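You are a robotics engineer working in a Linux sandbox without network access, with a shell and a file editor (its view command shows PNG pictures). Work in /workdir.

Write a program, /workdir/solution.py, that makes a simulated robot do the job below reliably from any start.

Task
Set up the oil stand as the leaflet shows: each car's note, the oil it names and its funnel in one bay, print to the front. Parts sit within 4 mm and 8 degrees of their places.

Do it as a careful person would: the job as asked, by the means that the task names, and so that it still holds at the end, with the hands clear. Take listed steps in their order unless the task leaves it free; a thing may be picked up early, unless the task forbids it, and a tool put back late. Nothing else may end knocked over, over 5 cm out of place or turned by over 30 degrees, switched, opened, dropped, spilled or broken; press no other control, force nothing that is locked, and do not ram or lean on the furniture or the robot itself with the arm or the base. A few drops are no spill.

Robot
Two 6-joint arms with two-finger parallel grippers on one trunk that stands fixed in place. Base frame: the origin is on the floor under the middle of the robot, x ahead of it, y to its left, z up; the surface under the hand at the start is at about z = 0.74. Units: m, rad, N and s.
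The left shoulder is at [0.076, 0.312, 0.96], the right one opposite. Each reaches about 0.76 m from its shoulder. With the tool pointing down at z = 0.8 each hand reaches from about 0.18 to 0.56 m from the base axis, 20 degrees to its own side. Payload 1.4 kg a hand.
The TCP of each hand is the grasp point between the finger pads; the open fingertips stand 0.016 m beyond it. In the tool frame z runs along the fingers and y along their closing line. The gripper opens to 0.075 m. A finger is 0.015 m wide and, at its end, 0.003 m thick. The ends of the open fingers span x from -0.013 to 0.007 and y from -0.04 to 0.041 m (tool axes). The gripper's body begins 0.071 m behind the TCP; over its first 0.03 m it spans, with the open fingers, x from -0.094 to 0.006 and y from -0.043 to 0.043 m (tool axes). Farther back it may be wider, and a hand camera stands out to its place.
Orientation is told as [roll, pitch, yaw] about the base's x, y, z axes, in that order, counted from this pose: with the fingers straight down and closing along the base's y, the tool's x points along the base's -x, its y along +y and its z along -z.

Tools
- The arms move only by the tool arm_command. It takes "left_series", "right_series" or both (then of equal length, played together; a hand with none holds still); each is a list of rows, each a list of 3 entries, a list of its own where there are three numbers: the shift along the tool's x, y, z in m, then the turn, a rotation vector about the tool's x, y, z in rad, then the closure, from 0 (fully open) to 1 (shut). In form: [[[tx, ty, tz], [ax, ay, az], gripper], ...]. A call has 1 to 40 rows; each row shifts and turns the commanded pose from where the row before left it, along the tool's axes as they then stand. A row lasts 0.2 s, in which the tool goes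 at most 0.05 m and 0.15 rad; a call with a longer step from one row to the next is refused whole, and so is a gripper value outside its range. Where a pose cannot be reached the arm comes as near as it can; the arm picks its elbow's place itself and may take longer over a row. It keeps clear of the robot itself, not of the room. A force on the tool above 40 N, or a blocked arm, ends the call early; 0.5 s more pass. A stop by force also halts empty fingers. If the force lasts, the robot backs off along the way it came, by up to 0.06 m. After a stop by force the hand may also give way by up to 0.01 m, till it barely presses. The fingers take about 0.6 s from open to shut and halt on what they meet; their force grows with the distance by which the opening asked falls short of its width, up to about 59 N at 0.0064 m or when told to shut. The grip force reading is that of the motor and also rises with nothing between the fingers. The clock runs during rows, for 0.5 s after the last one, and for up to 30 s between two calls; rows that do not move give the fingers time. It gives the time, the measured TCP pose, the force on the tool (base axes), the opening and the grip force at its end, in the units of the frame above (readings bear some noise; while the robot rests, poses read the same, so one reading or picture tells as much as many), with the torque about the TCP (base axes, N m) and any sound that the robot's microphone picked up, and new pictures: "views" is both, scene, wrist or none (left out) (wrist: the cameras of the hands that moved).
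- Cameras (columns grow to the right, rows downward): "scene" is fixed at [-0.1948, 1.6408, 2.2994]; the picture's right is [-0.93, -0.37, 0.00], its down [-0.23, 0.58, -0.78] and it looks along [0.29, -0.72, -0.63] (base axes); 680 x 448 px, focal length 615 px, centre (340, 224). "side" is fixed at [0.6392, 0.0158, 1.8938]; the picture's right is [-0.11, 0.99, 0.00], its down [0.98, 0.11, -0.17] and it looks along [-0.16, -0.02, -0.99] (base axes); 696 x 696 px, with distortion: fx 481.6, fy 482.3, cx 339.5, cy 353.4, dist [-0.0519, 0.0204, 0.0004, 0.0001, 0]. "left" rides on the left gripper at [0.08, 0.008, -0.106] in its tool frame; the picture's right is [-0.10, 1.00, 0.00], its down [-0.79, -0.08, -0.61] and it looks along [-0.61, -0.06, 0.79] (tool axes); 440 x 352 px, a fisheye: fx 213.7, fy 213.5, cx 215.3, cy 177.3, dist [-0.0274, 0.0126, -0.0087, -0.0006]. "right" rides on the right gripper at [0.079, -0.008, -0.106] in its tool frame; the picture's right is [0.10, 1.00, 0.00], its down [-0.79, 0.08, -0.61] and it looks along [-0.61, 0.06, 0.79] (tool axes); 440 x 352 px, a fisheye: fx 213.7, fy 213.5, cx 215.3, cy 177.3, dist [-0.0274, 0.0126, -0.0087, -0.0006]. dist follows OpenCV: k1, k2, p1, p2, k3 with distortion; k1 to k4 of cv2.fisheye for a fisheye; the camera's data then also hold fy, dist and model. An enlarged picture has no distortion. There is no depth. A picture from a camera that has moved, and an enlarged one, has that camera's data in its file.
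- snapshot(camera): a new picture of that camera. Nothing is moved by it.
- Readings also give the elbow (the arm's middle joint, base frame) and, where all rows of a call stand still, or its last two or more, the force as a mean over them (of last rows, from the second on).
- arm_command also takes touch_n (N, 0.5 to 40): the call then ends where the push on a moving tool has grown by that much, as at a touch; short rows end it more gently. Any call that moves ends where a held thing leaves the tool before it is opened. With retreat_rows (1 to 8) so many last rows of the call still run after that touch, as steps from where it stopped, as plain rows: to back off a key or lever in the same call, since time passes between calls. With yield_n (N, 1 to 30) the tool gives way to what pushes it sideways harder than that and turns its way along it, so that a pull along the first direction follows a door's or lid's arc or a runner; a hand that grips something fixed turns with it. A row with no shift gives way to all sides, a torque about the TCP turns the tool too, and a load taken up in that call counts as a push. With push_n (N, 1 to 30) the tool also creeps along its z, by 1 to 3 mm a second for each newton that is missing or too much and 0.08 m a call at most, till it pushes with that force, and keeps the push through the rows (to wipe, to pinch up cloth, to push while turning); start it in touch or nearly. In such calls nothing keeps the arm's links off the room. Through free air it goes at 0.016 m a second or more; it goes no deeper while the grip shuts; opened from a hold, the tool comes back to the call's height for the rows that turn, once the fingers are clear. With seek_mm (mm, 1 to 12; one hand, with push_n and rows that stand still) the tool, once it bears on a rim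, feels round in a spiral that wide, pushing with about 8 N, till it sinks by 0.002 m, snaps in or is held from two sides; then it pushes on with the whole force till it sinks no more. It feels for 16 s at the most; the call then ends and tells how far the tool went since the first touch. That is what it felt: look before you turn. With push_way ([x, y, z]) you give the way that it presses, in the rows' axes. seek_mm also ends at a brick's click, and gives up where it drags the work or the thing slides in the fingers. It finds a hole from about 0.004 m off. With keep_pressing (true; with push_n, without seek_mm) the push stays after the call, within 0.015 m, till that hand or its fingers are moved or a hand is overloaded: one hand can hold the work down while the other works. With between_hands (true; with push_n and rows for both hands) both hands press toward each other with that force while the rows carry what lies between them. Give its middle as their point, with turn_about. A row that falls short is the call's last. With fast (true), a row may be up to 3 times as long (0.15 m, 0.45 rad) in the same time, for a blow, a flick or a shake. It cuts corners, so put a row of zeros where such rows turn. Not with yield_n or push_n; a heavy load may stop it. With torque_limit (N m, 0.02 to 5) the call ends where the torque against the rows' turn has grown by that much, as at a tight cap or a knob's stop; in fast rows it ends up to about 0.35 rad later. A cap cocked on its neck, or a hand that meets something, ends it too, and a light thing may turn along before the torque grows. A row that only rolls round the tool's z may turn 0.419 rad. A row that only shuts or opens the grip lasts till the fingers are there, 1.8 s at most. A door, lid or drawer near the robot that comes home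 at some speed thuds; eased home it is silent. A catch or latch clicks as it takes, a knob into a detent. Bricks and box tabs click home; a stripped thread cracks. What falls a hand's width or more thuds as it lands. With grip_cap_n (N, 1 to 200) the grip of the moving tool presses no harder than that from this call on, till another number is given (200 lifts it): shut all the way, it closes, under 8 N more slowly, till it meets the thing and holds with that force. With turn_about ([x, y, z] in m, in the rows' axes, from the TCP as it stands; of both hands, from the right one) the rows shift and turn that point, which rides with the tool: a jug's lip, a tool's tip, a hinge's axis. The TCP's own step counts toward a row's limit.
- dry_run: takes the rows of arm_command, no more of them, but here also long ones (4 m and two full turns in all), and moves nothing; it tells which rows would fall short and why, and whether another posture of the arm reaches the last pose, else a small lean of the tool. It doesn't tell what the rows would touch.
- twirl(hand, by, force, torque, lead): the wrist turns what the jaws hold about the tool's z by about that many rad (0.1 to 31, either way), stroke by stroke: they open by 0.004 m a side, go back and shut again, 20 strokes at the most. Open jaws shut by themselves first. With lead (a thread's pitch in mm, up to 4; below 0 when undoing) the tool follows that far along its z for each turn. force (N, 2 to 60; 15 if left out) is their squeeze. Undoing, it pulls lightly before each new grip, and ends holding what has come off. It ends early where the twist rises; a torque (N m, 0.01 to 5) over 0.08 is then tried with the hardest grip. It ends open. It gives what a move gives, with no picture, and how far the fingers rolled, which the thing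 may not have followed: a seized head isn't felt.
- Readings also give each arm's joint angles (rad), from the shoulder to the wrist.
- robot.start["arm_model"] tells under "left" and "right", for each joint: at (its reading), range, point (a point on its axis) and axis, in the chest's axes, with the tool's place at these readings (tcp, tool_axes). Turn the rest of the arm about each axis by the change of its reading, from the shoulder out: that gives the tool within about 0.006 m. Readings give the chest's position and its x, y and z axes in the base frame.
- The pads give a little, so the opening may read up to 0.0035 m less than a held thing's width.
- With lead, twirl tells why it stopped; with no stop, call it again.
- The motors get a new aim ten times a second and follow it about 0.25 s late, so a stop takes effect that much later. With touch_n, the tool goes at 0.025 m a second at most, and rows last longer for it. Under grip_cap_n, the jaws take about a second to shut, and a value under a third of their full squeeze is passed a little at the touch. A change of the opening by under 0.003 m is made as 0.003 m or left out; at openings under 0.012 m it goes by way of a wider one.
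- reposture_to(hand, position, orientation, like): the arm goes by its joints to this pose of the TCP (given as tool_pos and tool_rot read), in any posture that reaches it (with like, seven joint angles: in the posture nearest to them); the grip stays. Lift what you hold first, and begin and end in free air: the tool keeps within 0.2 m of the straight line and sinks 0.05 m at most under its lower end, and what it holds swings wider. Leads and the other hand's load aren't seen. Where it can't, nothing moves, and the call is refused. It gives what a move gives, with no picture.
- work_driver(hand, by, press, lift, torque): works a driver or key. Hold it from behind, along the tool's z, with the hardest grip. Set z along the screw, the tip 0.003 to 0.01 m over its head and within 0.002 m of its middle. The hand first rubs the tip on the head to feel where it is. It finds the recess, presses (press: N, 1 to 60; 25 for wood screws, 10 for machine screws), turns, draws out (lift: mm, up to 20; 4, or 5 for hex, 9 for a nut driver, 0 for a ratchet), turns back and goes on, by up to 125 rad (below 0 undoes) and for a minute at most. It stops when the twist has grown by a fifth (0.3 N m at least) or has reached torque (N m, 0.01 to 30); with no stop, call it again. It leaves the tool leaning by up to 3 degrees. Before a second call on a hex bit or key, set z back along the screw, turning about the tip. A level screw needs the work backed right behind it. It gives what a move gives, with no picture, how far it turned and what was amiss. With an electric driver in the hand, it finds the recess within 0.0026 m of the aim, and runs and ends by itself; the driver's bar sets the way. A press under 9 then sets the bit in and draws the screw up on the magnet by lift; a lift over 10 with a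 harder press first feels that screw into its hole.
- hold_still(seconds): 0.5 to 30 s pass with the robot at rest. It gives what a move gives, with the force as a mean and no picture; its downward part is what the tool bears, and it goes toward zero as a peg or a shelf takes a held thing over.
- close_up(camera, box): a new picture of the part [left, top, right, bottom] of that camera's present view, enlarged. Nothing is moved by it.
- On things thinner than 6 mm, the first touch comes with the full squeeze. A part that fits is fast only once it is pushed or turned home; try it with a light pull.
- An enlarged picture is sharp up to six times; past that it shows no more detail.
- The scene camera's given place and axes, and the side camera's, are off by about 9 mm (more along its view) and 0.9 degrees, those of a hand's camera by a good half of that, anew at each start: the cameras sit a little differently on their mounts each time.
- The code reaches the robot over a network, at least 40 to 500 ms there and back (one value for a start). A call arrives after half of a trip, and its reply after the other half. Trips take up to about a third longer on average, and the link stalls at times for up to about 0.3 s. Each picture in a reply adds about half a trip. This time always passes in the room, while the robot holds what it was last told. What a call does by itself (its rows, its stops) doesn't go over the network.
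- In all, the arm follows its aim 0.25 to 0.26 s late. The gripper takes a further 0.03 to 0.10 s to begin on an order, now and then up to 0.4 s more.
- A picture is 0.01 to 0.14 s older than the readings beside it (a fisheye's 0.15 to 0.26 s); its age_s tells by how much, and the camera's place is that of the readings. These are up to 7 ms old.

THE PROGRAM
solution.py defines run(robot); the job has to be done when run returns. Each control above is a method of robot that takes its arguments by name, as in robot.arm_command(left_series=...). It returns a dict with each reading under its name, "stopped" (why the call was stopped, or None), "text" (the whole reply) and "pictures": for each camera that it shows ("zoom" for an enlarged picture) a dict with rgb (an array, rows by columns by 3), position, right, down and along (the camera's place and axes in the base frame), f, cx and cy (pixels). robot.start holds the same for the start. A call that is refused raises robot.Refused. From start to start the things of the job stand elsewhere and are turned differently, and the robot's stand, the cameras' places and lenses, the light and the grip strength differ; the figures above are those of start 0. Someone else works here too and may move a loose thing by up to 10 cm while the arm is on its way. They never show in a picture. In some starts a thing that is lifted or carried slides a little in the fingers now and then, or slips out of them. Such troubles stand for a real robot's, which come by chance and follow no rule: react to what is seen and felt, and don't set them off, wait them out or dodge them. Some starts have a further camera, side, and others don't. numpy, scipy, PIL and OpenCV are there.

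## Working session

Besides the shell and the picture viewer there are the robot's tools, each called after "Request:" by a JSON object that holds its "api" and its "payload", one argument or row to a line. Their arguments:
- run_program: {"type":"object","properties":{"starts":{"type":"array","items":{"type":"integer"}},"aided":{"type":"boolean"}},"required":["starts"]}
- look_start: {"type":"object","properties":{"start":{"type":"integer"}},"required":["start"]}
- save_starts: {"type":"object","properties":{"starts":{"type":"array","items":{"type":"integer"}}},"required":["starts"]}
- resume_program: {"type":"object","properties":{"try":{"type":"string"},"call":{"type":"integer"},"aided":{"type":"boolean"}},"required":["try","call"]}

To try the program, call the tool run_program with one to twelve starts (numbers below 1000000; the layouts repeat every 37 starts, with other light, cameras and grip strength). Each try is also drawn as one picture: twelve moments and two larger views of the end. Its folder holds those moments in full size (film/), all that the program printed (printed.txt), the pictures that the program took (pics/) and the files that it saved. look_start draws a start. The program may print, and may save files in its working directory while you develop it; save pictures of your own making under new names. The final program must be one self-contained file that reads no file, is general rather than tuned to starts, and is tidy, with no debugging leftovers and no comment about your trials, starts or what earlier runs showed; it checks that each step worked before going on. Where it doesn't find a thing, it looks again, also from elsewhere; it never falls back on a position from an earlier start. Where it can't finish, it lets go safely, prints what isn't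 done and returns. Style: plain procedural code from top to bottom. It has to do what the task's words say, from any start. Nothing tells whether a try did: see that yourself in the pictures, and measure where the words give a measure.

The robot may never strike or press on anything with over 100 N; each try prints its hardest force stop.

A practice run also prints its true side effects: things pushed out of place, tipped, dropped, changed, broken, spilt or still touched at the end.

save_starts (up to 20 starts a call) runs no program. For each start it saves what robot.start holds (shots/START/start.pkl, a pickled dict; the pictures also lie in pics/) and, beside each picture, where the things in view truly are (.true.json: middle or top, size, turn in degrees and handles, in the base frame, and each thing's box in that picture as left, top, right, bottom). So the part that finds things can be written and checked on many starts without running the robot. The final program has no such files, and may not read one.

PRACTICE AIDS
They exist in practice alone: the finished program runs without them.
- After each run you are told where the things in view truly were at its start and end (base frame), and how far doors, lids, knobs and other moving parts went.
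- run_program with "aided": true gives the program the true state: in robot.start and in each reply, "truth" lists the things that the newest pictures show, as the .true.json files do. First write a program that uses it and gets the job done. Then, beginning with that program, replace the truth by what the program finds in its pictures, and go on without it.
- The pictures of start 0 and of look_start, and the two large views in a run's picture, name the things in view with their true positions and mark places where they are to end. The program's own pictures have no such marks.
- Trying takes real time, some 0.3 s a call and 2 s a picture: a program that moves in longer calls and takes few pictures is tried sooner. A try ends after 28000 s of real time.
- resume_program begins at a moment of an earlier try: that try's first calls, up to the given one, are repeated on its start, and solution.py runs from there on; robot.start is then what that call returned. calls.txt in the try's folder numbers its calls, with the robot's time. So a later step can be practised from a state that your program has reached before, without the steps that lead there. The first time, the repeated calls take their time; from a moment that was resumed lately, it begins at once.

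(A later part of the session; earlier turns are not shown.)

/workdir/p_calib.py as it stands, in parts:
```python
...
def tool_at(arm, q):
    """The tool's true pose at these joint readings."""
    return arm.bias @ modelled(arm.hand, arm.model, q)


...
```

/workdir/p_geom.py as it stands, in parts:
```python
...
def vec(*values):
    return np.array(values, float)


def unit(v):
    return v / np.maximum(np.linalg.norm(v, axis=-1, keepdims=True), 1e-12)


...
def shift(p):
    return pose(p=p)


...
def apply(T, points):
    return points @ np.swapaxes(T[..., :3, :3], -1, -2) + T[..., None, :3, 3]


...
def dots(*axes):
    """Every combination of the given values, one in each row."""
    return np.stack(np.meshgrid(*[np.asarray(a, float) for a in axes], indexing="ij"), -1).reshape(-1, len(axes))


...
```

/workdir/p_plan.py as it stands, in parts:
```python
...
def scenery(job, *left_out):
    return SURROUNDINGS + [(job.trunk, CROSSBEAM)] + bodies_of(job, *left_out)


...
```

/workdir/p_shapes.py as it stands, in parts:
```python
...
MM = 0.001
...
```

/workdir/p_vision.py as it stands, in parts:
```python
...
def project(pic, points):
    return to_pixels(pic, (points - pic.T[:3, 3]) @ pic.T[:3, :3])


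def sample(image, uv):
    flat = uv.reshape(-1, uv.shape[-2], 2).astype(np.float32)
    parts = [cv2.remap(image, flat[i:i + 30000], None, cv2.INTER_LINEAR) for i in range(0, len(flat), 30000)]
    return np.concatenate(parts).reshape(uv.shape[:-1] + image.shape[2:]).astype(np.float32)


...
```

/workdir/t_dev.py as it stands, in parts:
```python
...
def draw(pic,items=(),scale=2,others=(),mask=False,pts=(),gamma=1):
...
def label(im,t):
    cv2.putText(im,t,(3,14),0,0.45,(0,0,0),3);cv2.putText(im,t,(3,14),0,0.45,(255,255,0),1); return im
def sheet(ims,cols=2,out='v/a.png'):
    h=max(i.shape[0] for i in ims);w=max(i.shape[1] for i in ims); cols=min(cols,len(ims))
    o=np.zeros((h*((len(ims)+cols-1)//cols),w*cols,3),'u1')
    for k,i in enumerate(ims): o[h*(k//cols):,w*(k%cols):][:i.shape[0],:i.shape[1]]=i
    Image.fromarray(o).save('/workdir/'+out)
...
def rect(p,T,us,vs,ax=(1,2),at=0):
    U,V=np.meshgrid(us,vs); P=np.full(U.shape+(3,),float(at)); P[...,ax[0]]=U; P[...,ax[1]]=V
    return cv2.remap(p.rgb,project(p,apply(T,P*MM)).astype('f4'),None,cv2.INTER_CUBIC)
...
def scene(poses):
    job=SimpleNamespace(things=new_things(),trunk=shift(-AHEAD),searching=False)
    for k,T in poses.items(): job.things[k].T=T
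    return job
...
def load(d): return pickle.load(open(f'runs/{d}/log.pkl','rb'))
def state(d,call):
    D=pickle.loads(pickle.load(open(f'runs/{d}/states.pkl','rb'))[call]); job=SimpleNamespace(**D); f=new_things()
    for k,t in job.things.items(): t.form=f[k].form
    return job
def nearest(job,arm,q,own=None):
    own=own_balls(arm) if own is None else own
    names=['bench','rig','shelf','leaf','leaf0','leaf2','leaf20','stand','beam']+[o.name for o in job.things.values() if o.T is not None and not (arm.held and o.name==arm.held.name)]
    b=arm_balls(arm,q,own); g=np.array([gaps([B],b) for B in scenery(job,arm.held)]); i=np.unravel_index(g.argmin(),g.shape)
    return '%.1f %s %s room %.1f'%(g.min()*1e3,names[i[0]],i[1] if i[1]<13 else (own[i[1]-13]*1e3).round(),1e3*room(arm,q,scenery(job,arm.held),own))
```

View /workdir/v/a.png

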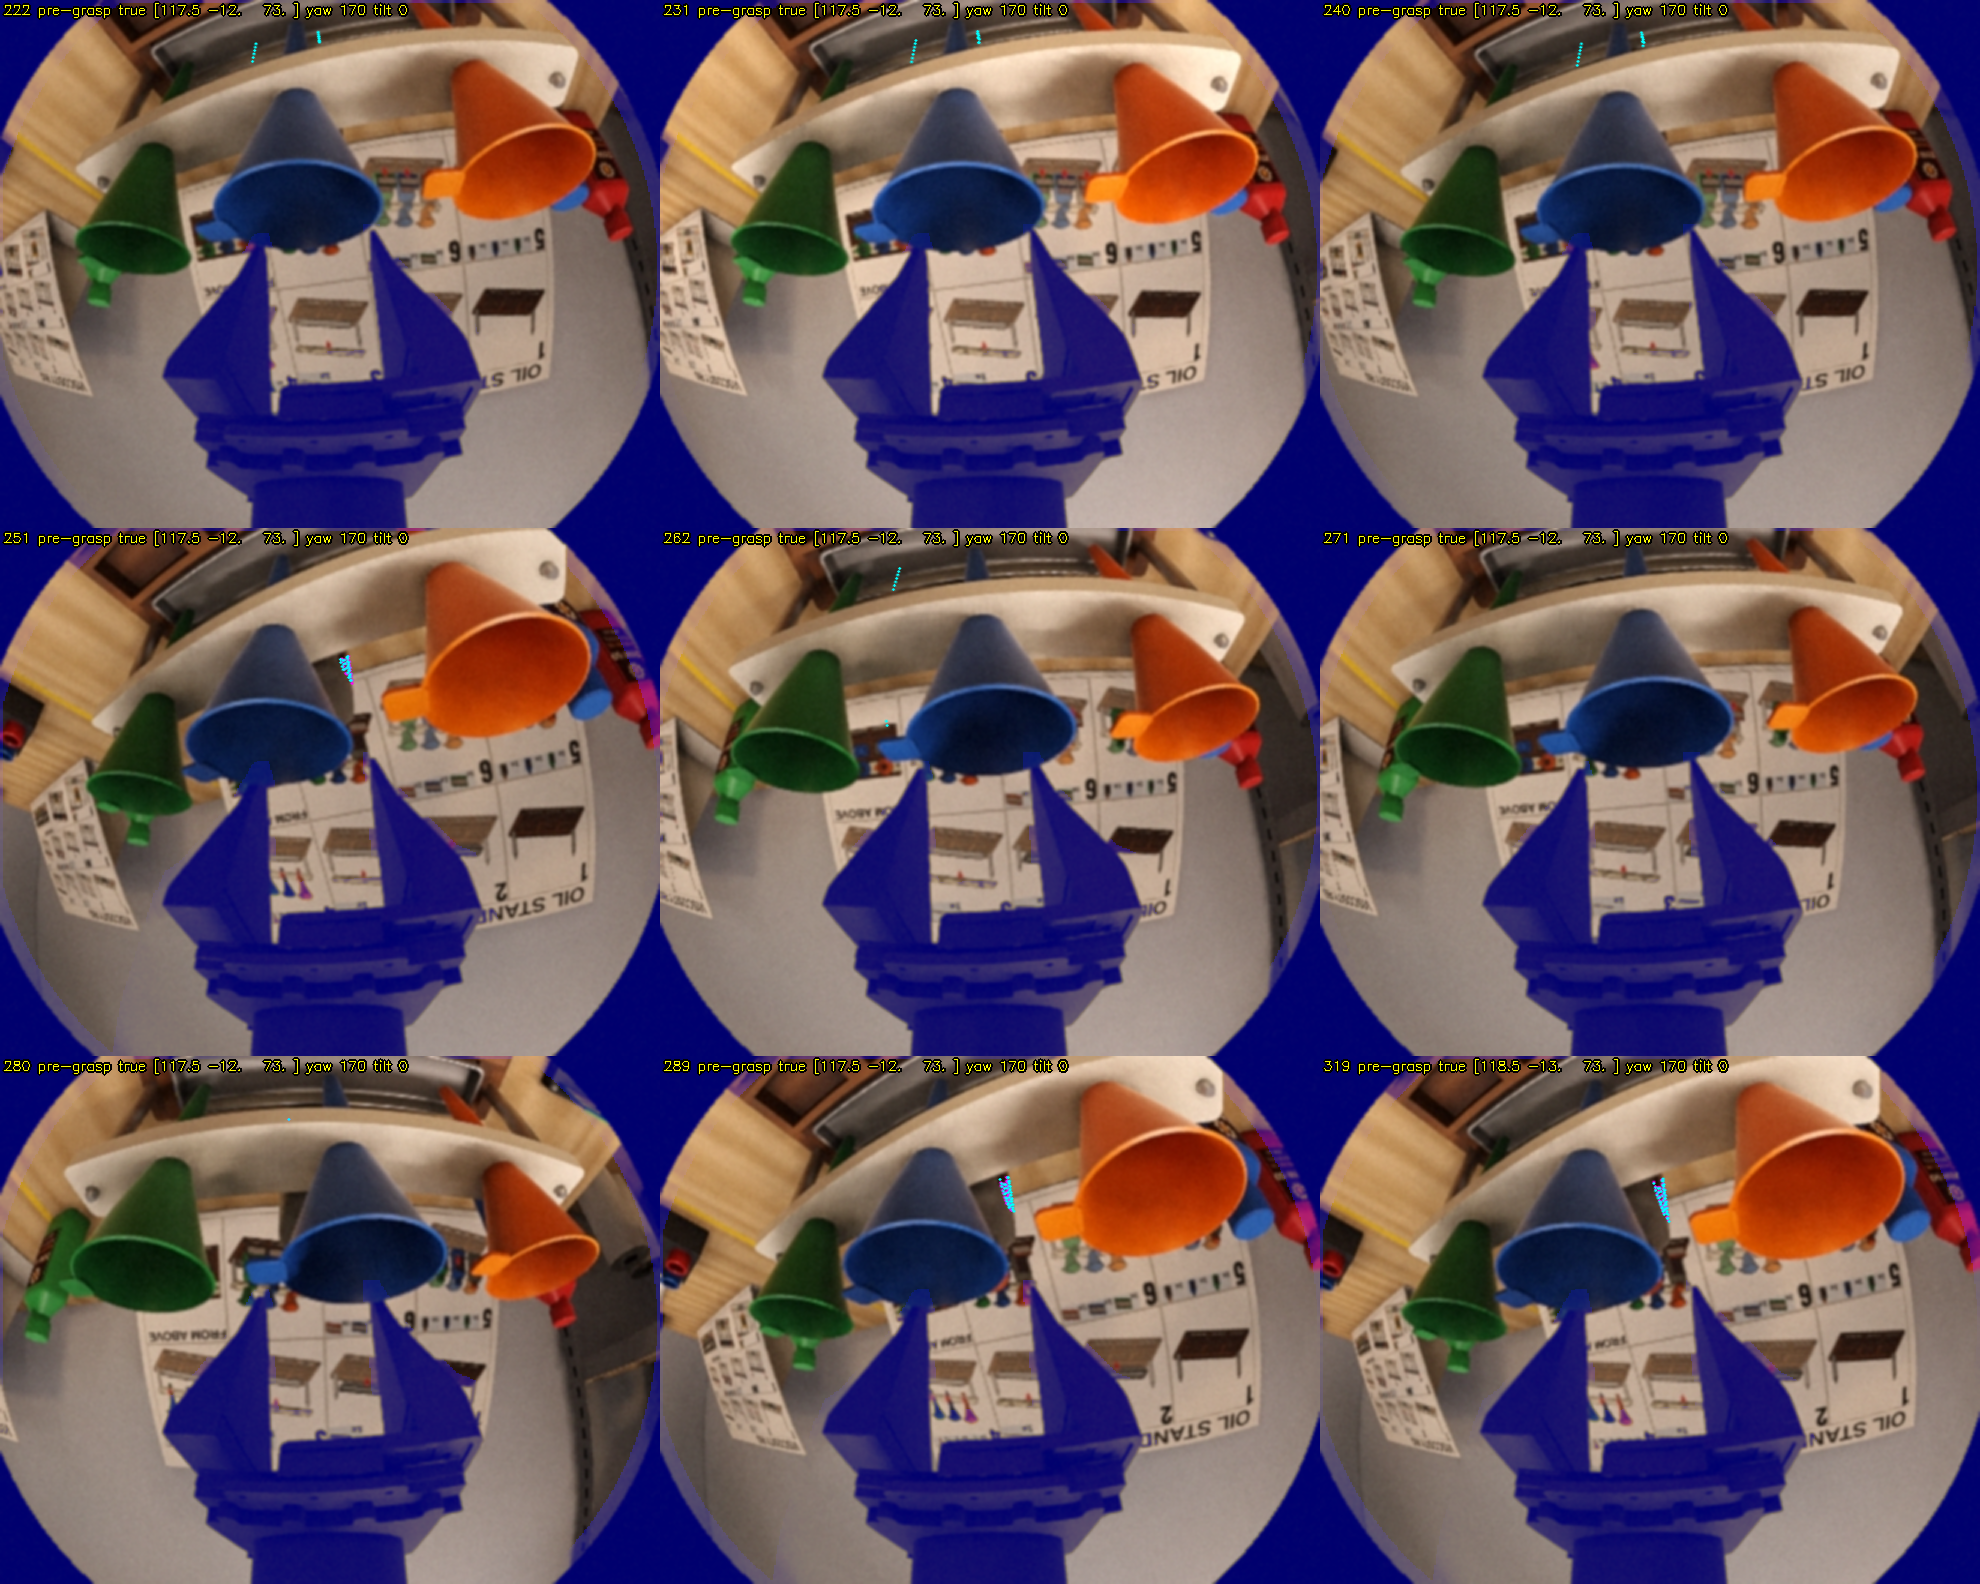

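```bash
cd /workdir && cat > t4.py <<'E'
ims=[]
for d in ('027_start1','027_start10'):
  for tag,nm,T,T0,pic,poses,tr in load(d):
    if tag!='in hand' or 'note' not in nm: continue
    job=scene(poses); t=job.things[nm]
    im=draw(pic,[(t.form,T0,(255,0,255)),(t.form,T,(0,255,255))],others=scenery(job,t),scale=3)[150:750,400:900]
    ims.append(label(im.copy(),f'{pic.n} {tr}'))
print(len(ims))
sheet(ims[:12],4)
E
./mk t4.py;  ./pr 027_start1 | sed -n 150,230p | cut -c1-170
```

```text
13
SETBACK the grey bottle is not where it was
330 1144 find grey bottle m 0.08/0.27/70 at [-53.5 -338.9 73.] r [0 0 143.7] true [118.5 -13 73.] yaw 170 tilt 0
333 1157 find grey bottle m 0.38/0.71/21 at [118.8 -12.4 72.8] r [-0.1 0 -96.5] true [118.5 -13 73.] yaw 170 tilt 0
PLAN call 333 grey bottle stop cost 9.1 left yaw 70 lean 32 y 4 to [-190 -15 0 -0 -0 -90.]
337 1177 pre-grasp grey bottle m 0.18/0.49/37 at [119 -13.6 72.8] r [-0.1 0 -100.7] true [118.5 -13 73.] yaw 170 tilt 0
340 1183 gripped grey bottle miss [0.2 -0.5 0.4] [-0.1 -0.3 -0.1] w 29.2 F [1.3 -0.3 1.5] g 42
342 1187 in hand grey bottle m 0.11/0.61/17 at [120.7 -13.1 92.2] r [0.2 -0.3 -100.5] d [-1.3 0.1 -0.9 -0.1 -0.4 -0.1] stand 0.64 true [119.5 -13 92.] yaw 170 tilt 0
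344 1200 in hand grey bottle m 0.52/0.52/189 at [-188.9 -16.6 98.6] r [0.1 0.1 -89.5] d [-0.5 -0.6 -0.2 -0.5 0.2 -0.5] stand 0.72 true [-189.5 -15 100.] yaw -180 tilt 0
345 1203 hover grey bottle miss [-0.8 0.9 -0.4] [-0.1 -0.1 0.1] w 29.2 F [-0.4 -0.6 -2.] g 42
346 1204 in hand grey bottle m 0.52/0.52/167 at [-190.5 -14.4 80.2] r [0 -0 -90.] d [-0.1 -0.3 0.3 -0.1 0.1 0.2] stand 0.69 true [-191.5 -13 82.] yaw 180 tilt 1
350 1213 hover grey bottle miss [-0 -0.4 0.7] [-0.1 0 0.] w 29.2 F [-0.1 -0.2 -2.1] g 42
351 1215 bottom grey bottle miss [-0.2 0.2 -1.8] [0.1 0.2 0.] w 29.2 F [-0.1 0.3 1.] g 42
355 1221 find grey bottle m 0.65/0.65/179 at [-190.6 -13.9 73.] r [-0 -0 -91.7] true [-190.5 -13 73.] yaw 180 tilt 0
PLAN call 355 grey bottle set cost 0.4 left yaw -0 lean 24 y 0 to [-10.5 78 10.4 0 0 0.]
358 1231 pre-grasp grey bottle m 0.69/0.69/215 at [-190.3 -13.4 73.] r [-0 -0 -90.1] true [-190.5 -13 73.] yaw 180 tilt 0
361 1237 gripped grey bottle miss [0.2 0.3 0.1] [0.1 0.1 0.3] w 29.2 F [0 0.1 0.7] g 42
363 1240 in hand grey bottle m 0.66/0.66/191 at [-189.9 -14.9 94.2] r [-0.4 0.1 -90.8] d [-1.4 -0.1 0.7 0.3 -0.3 0.6] stand 0.83 true [-190.5 -14 95.] yaw 180 tilt 0
365 1249 in hand grey bottle m 0.51/0.64/190 at [-11.2 75.7 124.7] r [-0.5 0 -0.2] d [-0.2 0.5 -0.4 0.2 0.3 -0.3] stand 0.86 true [-10.5 75 124.] yaw -90 tilt 0
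367 1253 hover grey bottle miss [-0.2 -0.3 -0.2] [-0.1 -0.1 -0.1] w 29.2 F [-0.5 0.6 -2.4] g 43
368 1255 in hand grey bottle m 0.46/0.63/190 at [-10.1 79.3 109.5] r [0 -0.1 0.3] d [0.1 0 -0 -0.1 0 -0.1] stand 0.85 true [-9.5 79 109.] yaw -90 tilt 0
372 1264 hover grey bottle miss [-0.1 0.9 -0.1] [-0.1 -0.1 -0.] w 29.2 F [1 -1.1 -1.7] g 43
373 1266 down 1 grey bottle miss [-0.8 -1.5 6.6] [0.2 0.2 -0.3] w 29.2 F [0.7 -0.6 -1.8] g 42
374 1267 bottom grey bottle miss [0.3 -0.3 -0.3] [0 0.1 0.1] w 29.2 F [0.5 -0.8 1.5] g 42
378 1273 find grey bottle m 0.60/0.62/193 at [-10.5 76.6 83.4] r [-0.1 -1 -0.5] true [-10.5 77 83.] yaw -90 tilt 0
PLAN call 378 blue bottle set cost 0.4 left yaw -0 lean 24 y 0 to [-10.5 0 10.4 0 0 0.]
381 1282 pre-grasp blue bottle m 0.63/0.73/215 at [126.3 149.9 72.9] r [0 0 -29.7] true [126.5 150 73.] yaw -120 tilt 0
385 1290 gripped blue bottle miss [1.1 -0.7 0.5] [-0.3 -0 -0.] w 29.2 F [0.3 -0.5 2.6] g 42
387 1293 in hand blue bottle m 0.63/0.71/190 at [126 150.2 89.4] r [-0.9 0.7 -29.3] d [-1.1 1 -0.9 1.1 0.1 -0.7] stand 0.68 true [125.5 151 89.] yaw -120 tilt 1
390 1316 in hand blue bottle m 0.42/0.67/194 at [-9.3 3.7 128.2] r [0.3 0.1 2.7] d [0.7 -0.8 2 -1.9 0.6 -2.3] stand 0.86 true [-9.5 4 128.] yaw -86 tilt 1
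394 1325 hover blue bottle miss [-0.6 -1.6 2.7] [-0.1 -0.2 -0.] w 29.2 F [1.8 -1.3 -0.9] g 42
395 1326 in hand blue bottle m 0.43/0.68/194 at [-10.3 -1.5 110.9] r [0.3 -0.2 0.8] d [-0.1 -0.2 0.4 -0.6 0 -0.6] stand 0.85 true [-10.5 -1 111.] yaw -89 tilt 0
399 1336 hover blue bottle miss [0.3 -0.3 0.] [-0.1 -0 0.1] w 29.2 F [-0.2 -0.6 -3.] g 42
400 1338 down 1 blue bottle miss [-0.4 -0.6 4.9] [0.1 0.1 -0.1] w 29.2 F [-0.2 -0.2 -2.4] g 42
401 1339 bottom blue bottle miss [0.6 0.4 0.] [0.1 0 0.1] w 29.2 F [-0.2 0.1 0.6] g 42
405 1345 find blue bottle m 0.52/0.72/192 at [-10 0.3 82.3] r [0 -0.5 -0.1] true [-10.5 1 83.] yaw -89 tilt 0
PLAN call 405 green bottle set cost 0.5 right yaw -0 lean 40 y 0 to [-10.5 -78 10.4 0 0 0.]
409 1359 pre-grasp green bottle m 0.75/0.75/208 at [185.6 -296.1 72.9] r [-0 0 14.3] true [184.5 -297 73.] yaw -76 tilt 0
413 1367 gripped green bottle miss [1.2 -0 1.3] [-0.4 -0.5 -0.] w 29.2 F [0.9 0.5 1.1] g 41
415 1371 in hand green bottle m 0.75/0.75/189 at [187.9 -296 94.5] r [0.1 0.3 14.1] d [-1 0.1 0 0 0.7 0.2] stand 0.26 true [184.5 -295 93.] yaw -76 tilt 0
417 1380 in hand green bottle m 0.66/0.72/189 at [-10.4 -77.2 126.9] r [-0.5 -0.3 0.5] d [-0.1 0.6 -0.1 0 0.2 -0.5] stand 0.91 true [-10.5 -77 126.] yaw -90 tilt 1
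420 1387 hover green bottle miss [0 -0.1 -0.8] [0 -0.1 0.1] w 29.2 F [1.5 1 -1.6] g 40
421 1388 in hand green bottle m 0.55/0.71/189 at [-9.7 -78.3 108.1] r [0.2 0 0.2] d [-0.1 0.1 0.4 -0.1 0.1 -0.2] stand 0.91 true [-9.5 -79 108.] yaw -90 tilt 1
422 1391 hover green bottle miss [0.5 -0.3 -0.2] [-0.1 0.1 0.1] w 29.2 F [1.4 0.8 -1.7] g 40
423 1392 down 1 green bottle miss [-0 0.5 5.4] [-0.1 0.2 0.1] w 29.2 F [-0.2 -0.1 -2.1] g 40
424 1394 bottom green bottle miss [0.6 0.2 -0.6] [-0 0 0.1] w 29.2 F [-1.2 0.3 1.7] g 41
428 1400 find green bottle m 0.58/0.77/184 at [-9.3 -77.5 82.9] r [-0.1 1 0.] true [-9.5 -77 83.] yaw -90 tilt 0
PLAN call 428 orange note set cost 0.5 left yaw 90 lean -20 y 11 to [-60.5 78 10.4 0 -6.5 0.]
432 1415 pre-grasp orange note m 0.98/0.98/36 at [-24.8 215.2 28.] r [-0 0 -0.] true [-25.5 215 28.] yaw -90 tilt 0
435 1420 gripped orange note miss [-0.9 1.1 0.1] [0.1 0.2 0.2] w 1.1 F [-0.3 0.6 0.4] g 50
437 1424 in hand orange note m 0.62/0.99/19 at [-25 214.4 59.6] r [0 -0.1 -0.5] d [-0 -0.2 0.3 -0 -0.1 0.2] stand 0.83 true [-25.5 214 59.] yaw -90 tilt 1
439 1430 in hand orange note m 0.63/0.99/19 at [-63.8 79 67.6] r [0.1 -6.3 -0.4] d [0 -0.3 1.2 -0.2 -0.4 0.3] stand 0.73 true [-64.5 79 69.] yaw -90 tilt 7
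442 1437 hover orange note miss [-0.2 -0.2 -0.1] [-0 -0.4 -0.3] w 1.5 F [-0.4 0.6 1.1] g 29
443 1438 in hand orange note m 0.62/0.98/19 at [-63.8 77.8 56.4] r [-8.7 -6.7 -0.9] d [-0.3 -0.3 1.3 -0.2 -0.4 0.1] stand 0.76 true [-64.5 78 59.] yaw -91 tilt 12
444 1441 hover orange note miss [-0.1 0.6 0.1] [0.1 0.2 0.3] w 1.5 F [-0.8 -0.1 0.2] g 29
445 1443 down 1 orange note miss [0.4 -0.9 -0.4] [-0.2 -0.3 -0.4] w 1.5 F [-0.3 -0.5 0.3] g 29
446 1444 bottom orange note miss [2.5 1.3 -1.2] [0 -0.4 0.3] w 1.5 F [0.1 -0.2 -0.4] g 29
447 1448 level orange note miss [1.6 2.3 -0.6] [-0.9 -0.3 -0.4] w 1.5 F [-0.1 -0.7 -1.6] g 29
451 1454 find orange note m 0.99/0.99/35 at [-61.9 78.8 34.] r [-0.7 -6.8 -0.] true [-62.5 79 34.] yaw -90 tilt 6
PLAN call 451 blue note set cost 0.9 left yaw -90 lean 20 y -1 to [-60.5 0 10.4 0 -6.5 0.]
454 1465 pre-grasp blue note m 0.88/0.88/47 at [-68.1 214.3 28.] r [-0 0 0.1] true [-67.5 215 28.] yaw -90 tilt 0
460 1477 gripped blue note miss [-0.3 0.6 -1.4] [0 -0.1 0.1] w 0.7 F [0.1 0.3 0.9] g 55
SETBACK the fingers missed the blue note
465 1485 find blue note m 0.90/0.96/28 at [-68.7 216.2 28.] r [-0 0 0.5] true [-67.5 215 28.] yaw -90 tilt 0
PLAN call 465 blue note set cost 1.3 left yaw -90 lean -0 y -1 to [-60.5 0 10.4 0 -6.5 0.]
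468 1490 pre-grasp blue note m 0.92/0.92/41 at [-68.7 215.8 28.] r [-0 0 -0.2] true [-67.5 215 28.] yaw -90 tilt 0
471 1496 gripped blue note miss [0.9 0.1 -1.9] [0 -0 -0.2] w 0.7 F [0.5 0.2 -0.2] g 55
SETBACK the fingers missed the blue note
476 1503 find blue note m 0.85/0.85/30 at [-68.5 215.8 28.] r [-0 0 -0.6] true [-67.5 215 28.] yaw -90 tilt 0
PLAN call 476 blue note set cost 1.5 left yaw -90 lean 30 y 9 to [-60.5 0 10.4 0 -6.5 0.]
479 1509 pre-grasp blue note m 0.73/0.73/43 at [-68.5 215.7 28.] r [-0 0 0.5] true [-67.5 215 28.] yaw -90 tilt 0
482 1514 gripped blue note miss [1.4 -1.5 0.] [-0.1 -0.1 0.2] w 0.7 F [0 -0.2 -0.1] g 55
SETBACK the fingers missed the blue note
487 1522 find blue note m 0.81/0.94/26 at [-66.3 219.3 28.] r [-0 0 0.7] true [-66.5 215 28.] yaw -90 tilt 3
489 1528 find blue note m 0.77/0.77/64 at [-65.5 214.6 28.] r [-0 0 2.] true [-66.5 215 28.] yaw -90 tilt 3
PLAN call 489 blue note set cost 1.9 left yaw -90 lean 35 y -11 to [-60.5 0 10.4 0 -6.5 0.]
492 1536 pre-grasp blue note m 0.90/0.90/36 at [-65.8 214.9 28.] r [-0 0 1.1] true [-66.5 215 28.] yaw -90 tilt 3
495 1542 gripped blue note miss [-0.9 -1.7 -0.8] [-0.2 0.2 -0.] w 1.5 F [-0.4 0.4 1.] g 29
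497 1545 in hand blue note m 0.37/0.93/12 at [-63.2 229.4 46.7] r [15.1 -0.4 0.2] d [14.2 0.6 9.3 0.3 15.2 1.] stand 0.86 true [-63.5 214 60.] yaw -89 tilt 0
SETBACK the blue note has slipped
504 1560 find blue note m 0.00/0.04/13 at [-63.2 -0.5 67.3] r [-0.1 -6.5 -0.3] true [-107.5 -31 1.] yaw -90 tilt 90
507 1574 find blue note m 0.99/0.99/46 at [-107.7 -31 1.] r [0.2 90 -0.2] true [-107.5 -31 1.] yaw -90 tilt 90
```

View /workdir/v/a.png

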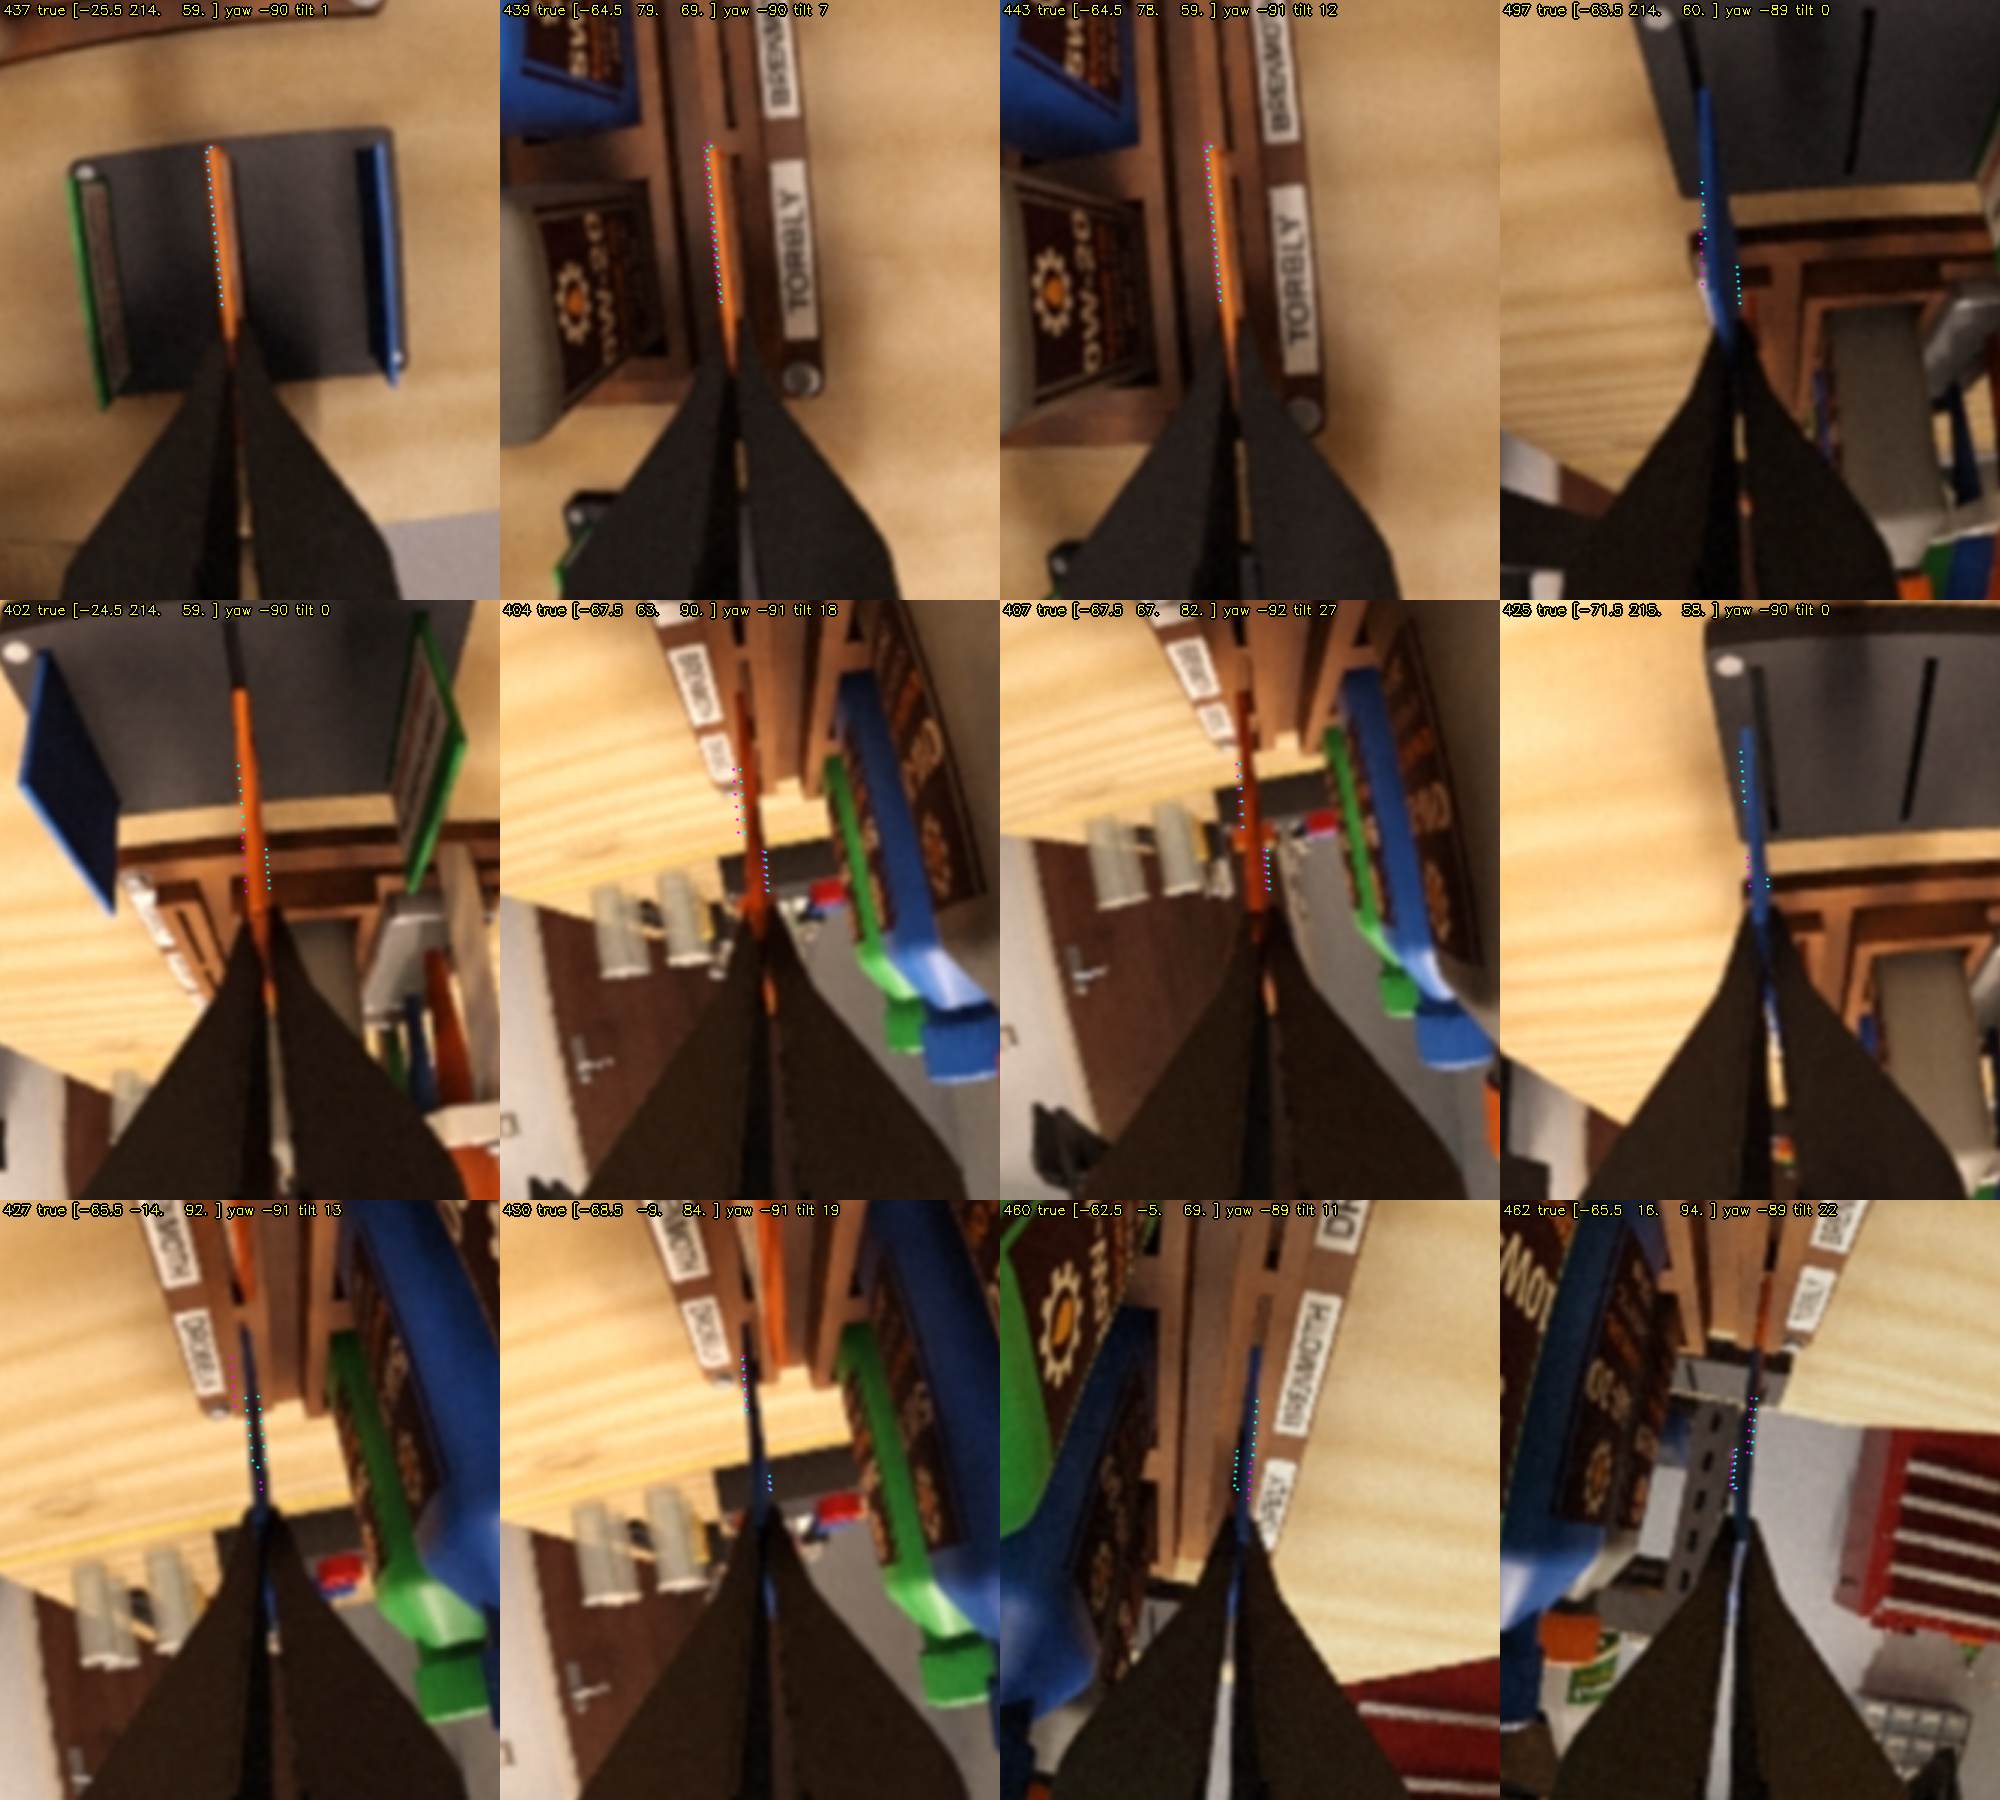

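```bash
cd /workdir && sed -n '438,443p' runs/027_start10/calls.txt | cut -c1-300; sed -n '497,503p' runs/027_start1/calls.txt | cut -c1-300; cat > t4.py <<'E'
M=pickle.load(open('runs/027_start10/moves.pkl','rb'))
job=state('027_start10',450)
for c,hand,q,q0,q1,held,sag in M:
    if c in (440,):
        arm=job.arms[hand]; arm.bias=np.eye(4); arm.width=0.008
        print(np.degrees(q0).round(),np.degrees(q1).round())
        for i,x in enumerate(q): print(i+1,np.degrees(x).round(),(tool_at(arm,x)[:3,3]*1e3).round(),nearest(job,arm,x))
E
./mk t4.py
```

```text
438 1223.1 s arm_command
439 1224.1 s arm_command
440 1228.6 s arm_command
441 1229.5 s arm_command
442 1230.6 s arm_command
443 1236.1 s arm_command
497 1545.4 s arm_command
498 1551.8 s arm_command
499 1553.0 s arm_command
500 1554.5 s arm_command
501 1555.8 s arm_command
502 1557.1 s arm_command
503 1559.3 s arm_command
[-28.  41.  84.  30. -35. -54.] [ 10.  16.  92.  54. -18. -28.]
1 [-28.  41.  84.  30. -35. -54.] [-70.  50. 112.] 16.1 grey bottle [ -6.  17. -56.  17.] room 16.1
2 [-27.  40.  84.  31. -35. -53.] [-67.  57. 113.] 15.3 grey bottle [ -6.  17. -56.  17.] room 15.3
3 [-26.  40.  85.  32. -34. -52.] [-63.  69. 117.] 16.1 grey bottle [-15.  14. -43.  13.] room 16.1
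4 [-24.  39.  85.  33. -33. -51.] [-57.  86. 123.] 15.6 grey bottle [-28.  12. -31.  10.] room 15.6
5 [-22.  37.  85.  34. -32. -50.] [-52. 107. 130.] 11.6 grey bottle [-1.  5. 15.  1.] room 11.6
6 [-19.  35.  86.  36. -31. -48.] [-47. 132. 138.] 22.9 grey bottle [-4.  5. 15.  1.] room 22.9
7 [-16.  33.  87.  37. -30. -46.] [-43. 161. 147.] 30.0 bench 0 room 30.0
8 [-13.  31.  87.  39. -28. -44.] [-41. 192. 157.] 30.0 bench 0 room 30.0
9 [-10.  29.  88.  41. -27. -41.] [-42. 225. 168.] 30.0 bench 0 room 30.0
10 [ -6.  27.  89.  44. -25. -39.] [-46. 260. 179.] 30.0 bench 0 room 30.0
11 [ -2.  24.  90.  46. -24. -36.] [-54. 294. 190.] 30.0 bench 0 room 30.0
12 [  2.  22.  90.  49. -22. -34.] [-64. 329. 201.] 30.0 bench 0 room 30.0
13 [  7.  19.  91.  51. -20. -31.] [-79. 362. 213.] 11.1 shelf 12 room 11.1
14 [ 11.  16.  92.  54. -18. -28.] [-96. 394. 224.] -4.4 shelf 12 room -4.4
15 [ 15.  13.  93.  56. -16. -25.] [-116.  423.  234.] -7.2 shelf [-81.  17. -56.  17.] room -7.2
16 [ 19.  11.  94.  59. -15. -22.] [-139.  449.  245.] 14.8 shelf [-81. -17. -56.  17.] room 14.8
17 [ 24.   8.  95.  61. -13. -20.] [-163.  471.  254.] 30.0 bench 0 room 30.0
18 [ 28.   5.  95.  64. -11. -17.] [-188.  490.  263.] 30.0 bench 0 room 30.0
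19 [ 32.   3.  96.  66.  -9. -14.] [-213.  506.  271.] 30.0 bench 0 room 30.0
20 [ 35.   0.  97.  68.  -8. -12.] [-238.  518.  278.] 30.0 bench 0 room 30.0
21 [ 39.  -2.  98.  71.  -6. -10.] [-262.  526.  284.] 30.0 bench 0 room 30.0
22 [42. -4. 98. 73. -5. -7.] [-284.  533.  290.] 30.0 bench 0 room 30.0
23 [45. -6. 99. 74. -4. -5.] [-304.  536.  295.] 30.0 bench 0 room 30.0
24 [48. -8. 99. 76. -2. -4.] [-322.  538.  299.] 30.0 bench 0 room 30.0
25 [ 50.  -9. 100.  77.  -2.  -2.] [-336.  539.  302.] 30.0 bench 0 room 30.0
26 [ 52. -10. 100.  78.  -1.  -1.] [-348.  539.  305.] 30.0 bench 0 room 30.0
27 [ 53. -11. 100.  79.  -0.  -0.] [-357.  539.  306.] 30.0 bench 0 room 30.0
28 [ 54. -12. 101.  80.   0.   0.] [-362.  538.  307.] 30.0 bench 0 room 30.0
29 [ 55. -12. 101.  80.   0.   1.] [-364.  538.  308.] 30.0 bench 0 room 30.0
```

```bash
cd /workdir && cat > t4.py <<'E'
ims=[]
for d in ('027_start1','027_start10','026_start3','026_start9'):
  L=load(d); pics={e[4].n:e[4] for e in L if e[0]=='find' and e[4].n<400}
  for p in pickle.load(open(f'runs/{d}/survey_pics.pkl','rb')): pics[-p.n]=p
  for nm,x in (('orange',-25.5),('blue',-67.5),('green',16.5)):
    T=shift(vec(x,215,4)*MM); c=apply(T,vec(0,0,.03)[None])[0]
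    best=[]
    for p in pics.values():
        v=p.T[:3,3]-c; f=-unit(v)[0]
        ok=sample(p.free,project(p,apply(T,dots([0],(-.034,.034),(0.01,.048))))[None]).min()
        if ok: best.append((f/np.linalg.norm(v),p))
    best.sort(key=lambda b:-b[0])
    s,p=best[0]
    im=rect(p,T,np.arange(45,-45,-.2),np.arange(58,-5,-.2),at=-1)
    for y in (-34,34): cv2.line(im,(int((45-y)*5),0),(int((45-y)*5),25),(255,0,255))
    for z in (0,48): cv2.line(im,(0,int((58-z)*5)),(25,int((58-z)*5)),(255,0,255))
    ims.append(label(im,f'{d} {nm} {s:.1f}'))
sheet(ims,3)
E
./mk t4.py
```

```text
(no output)
```

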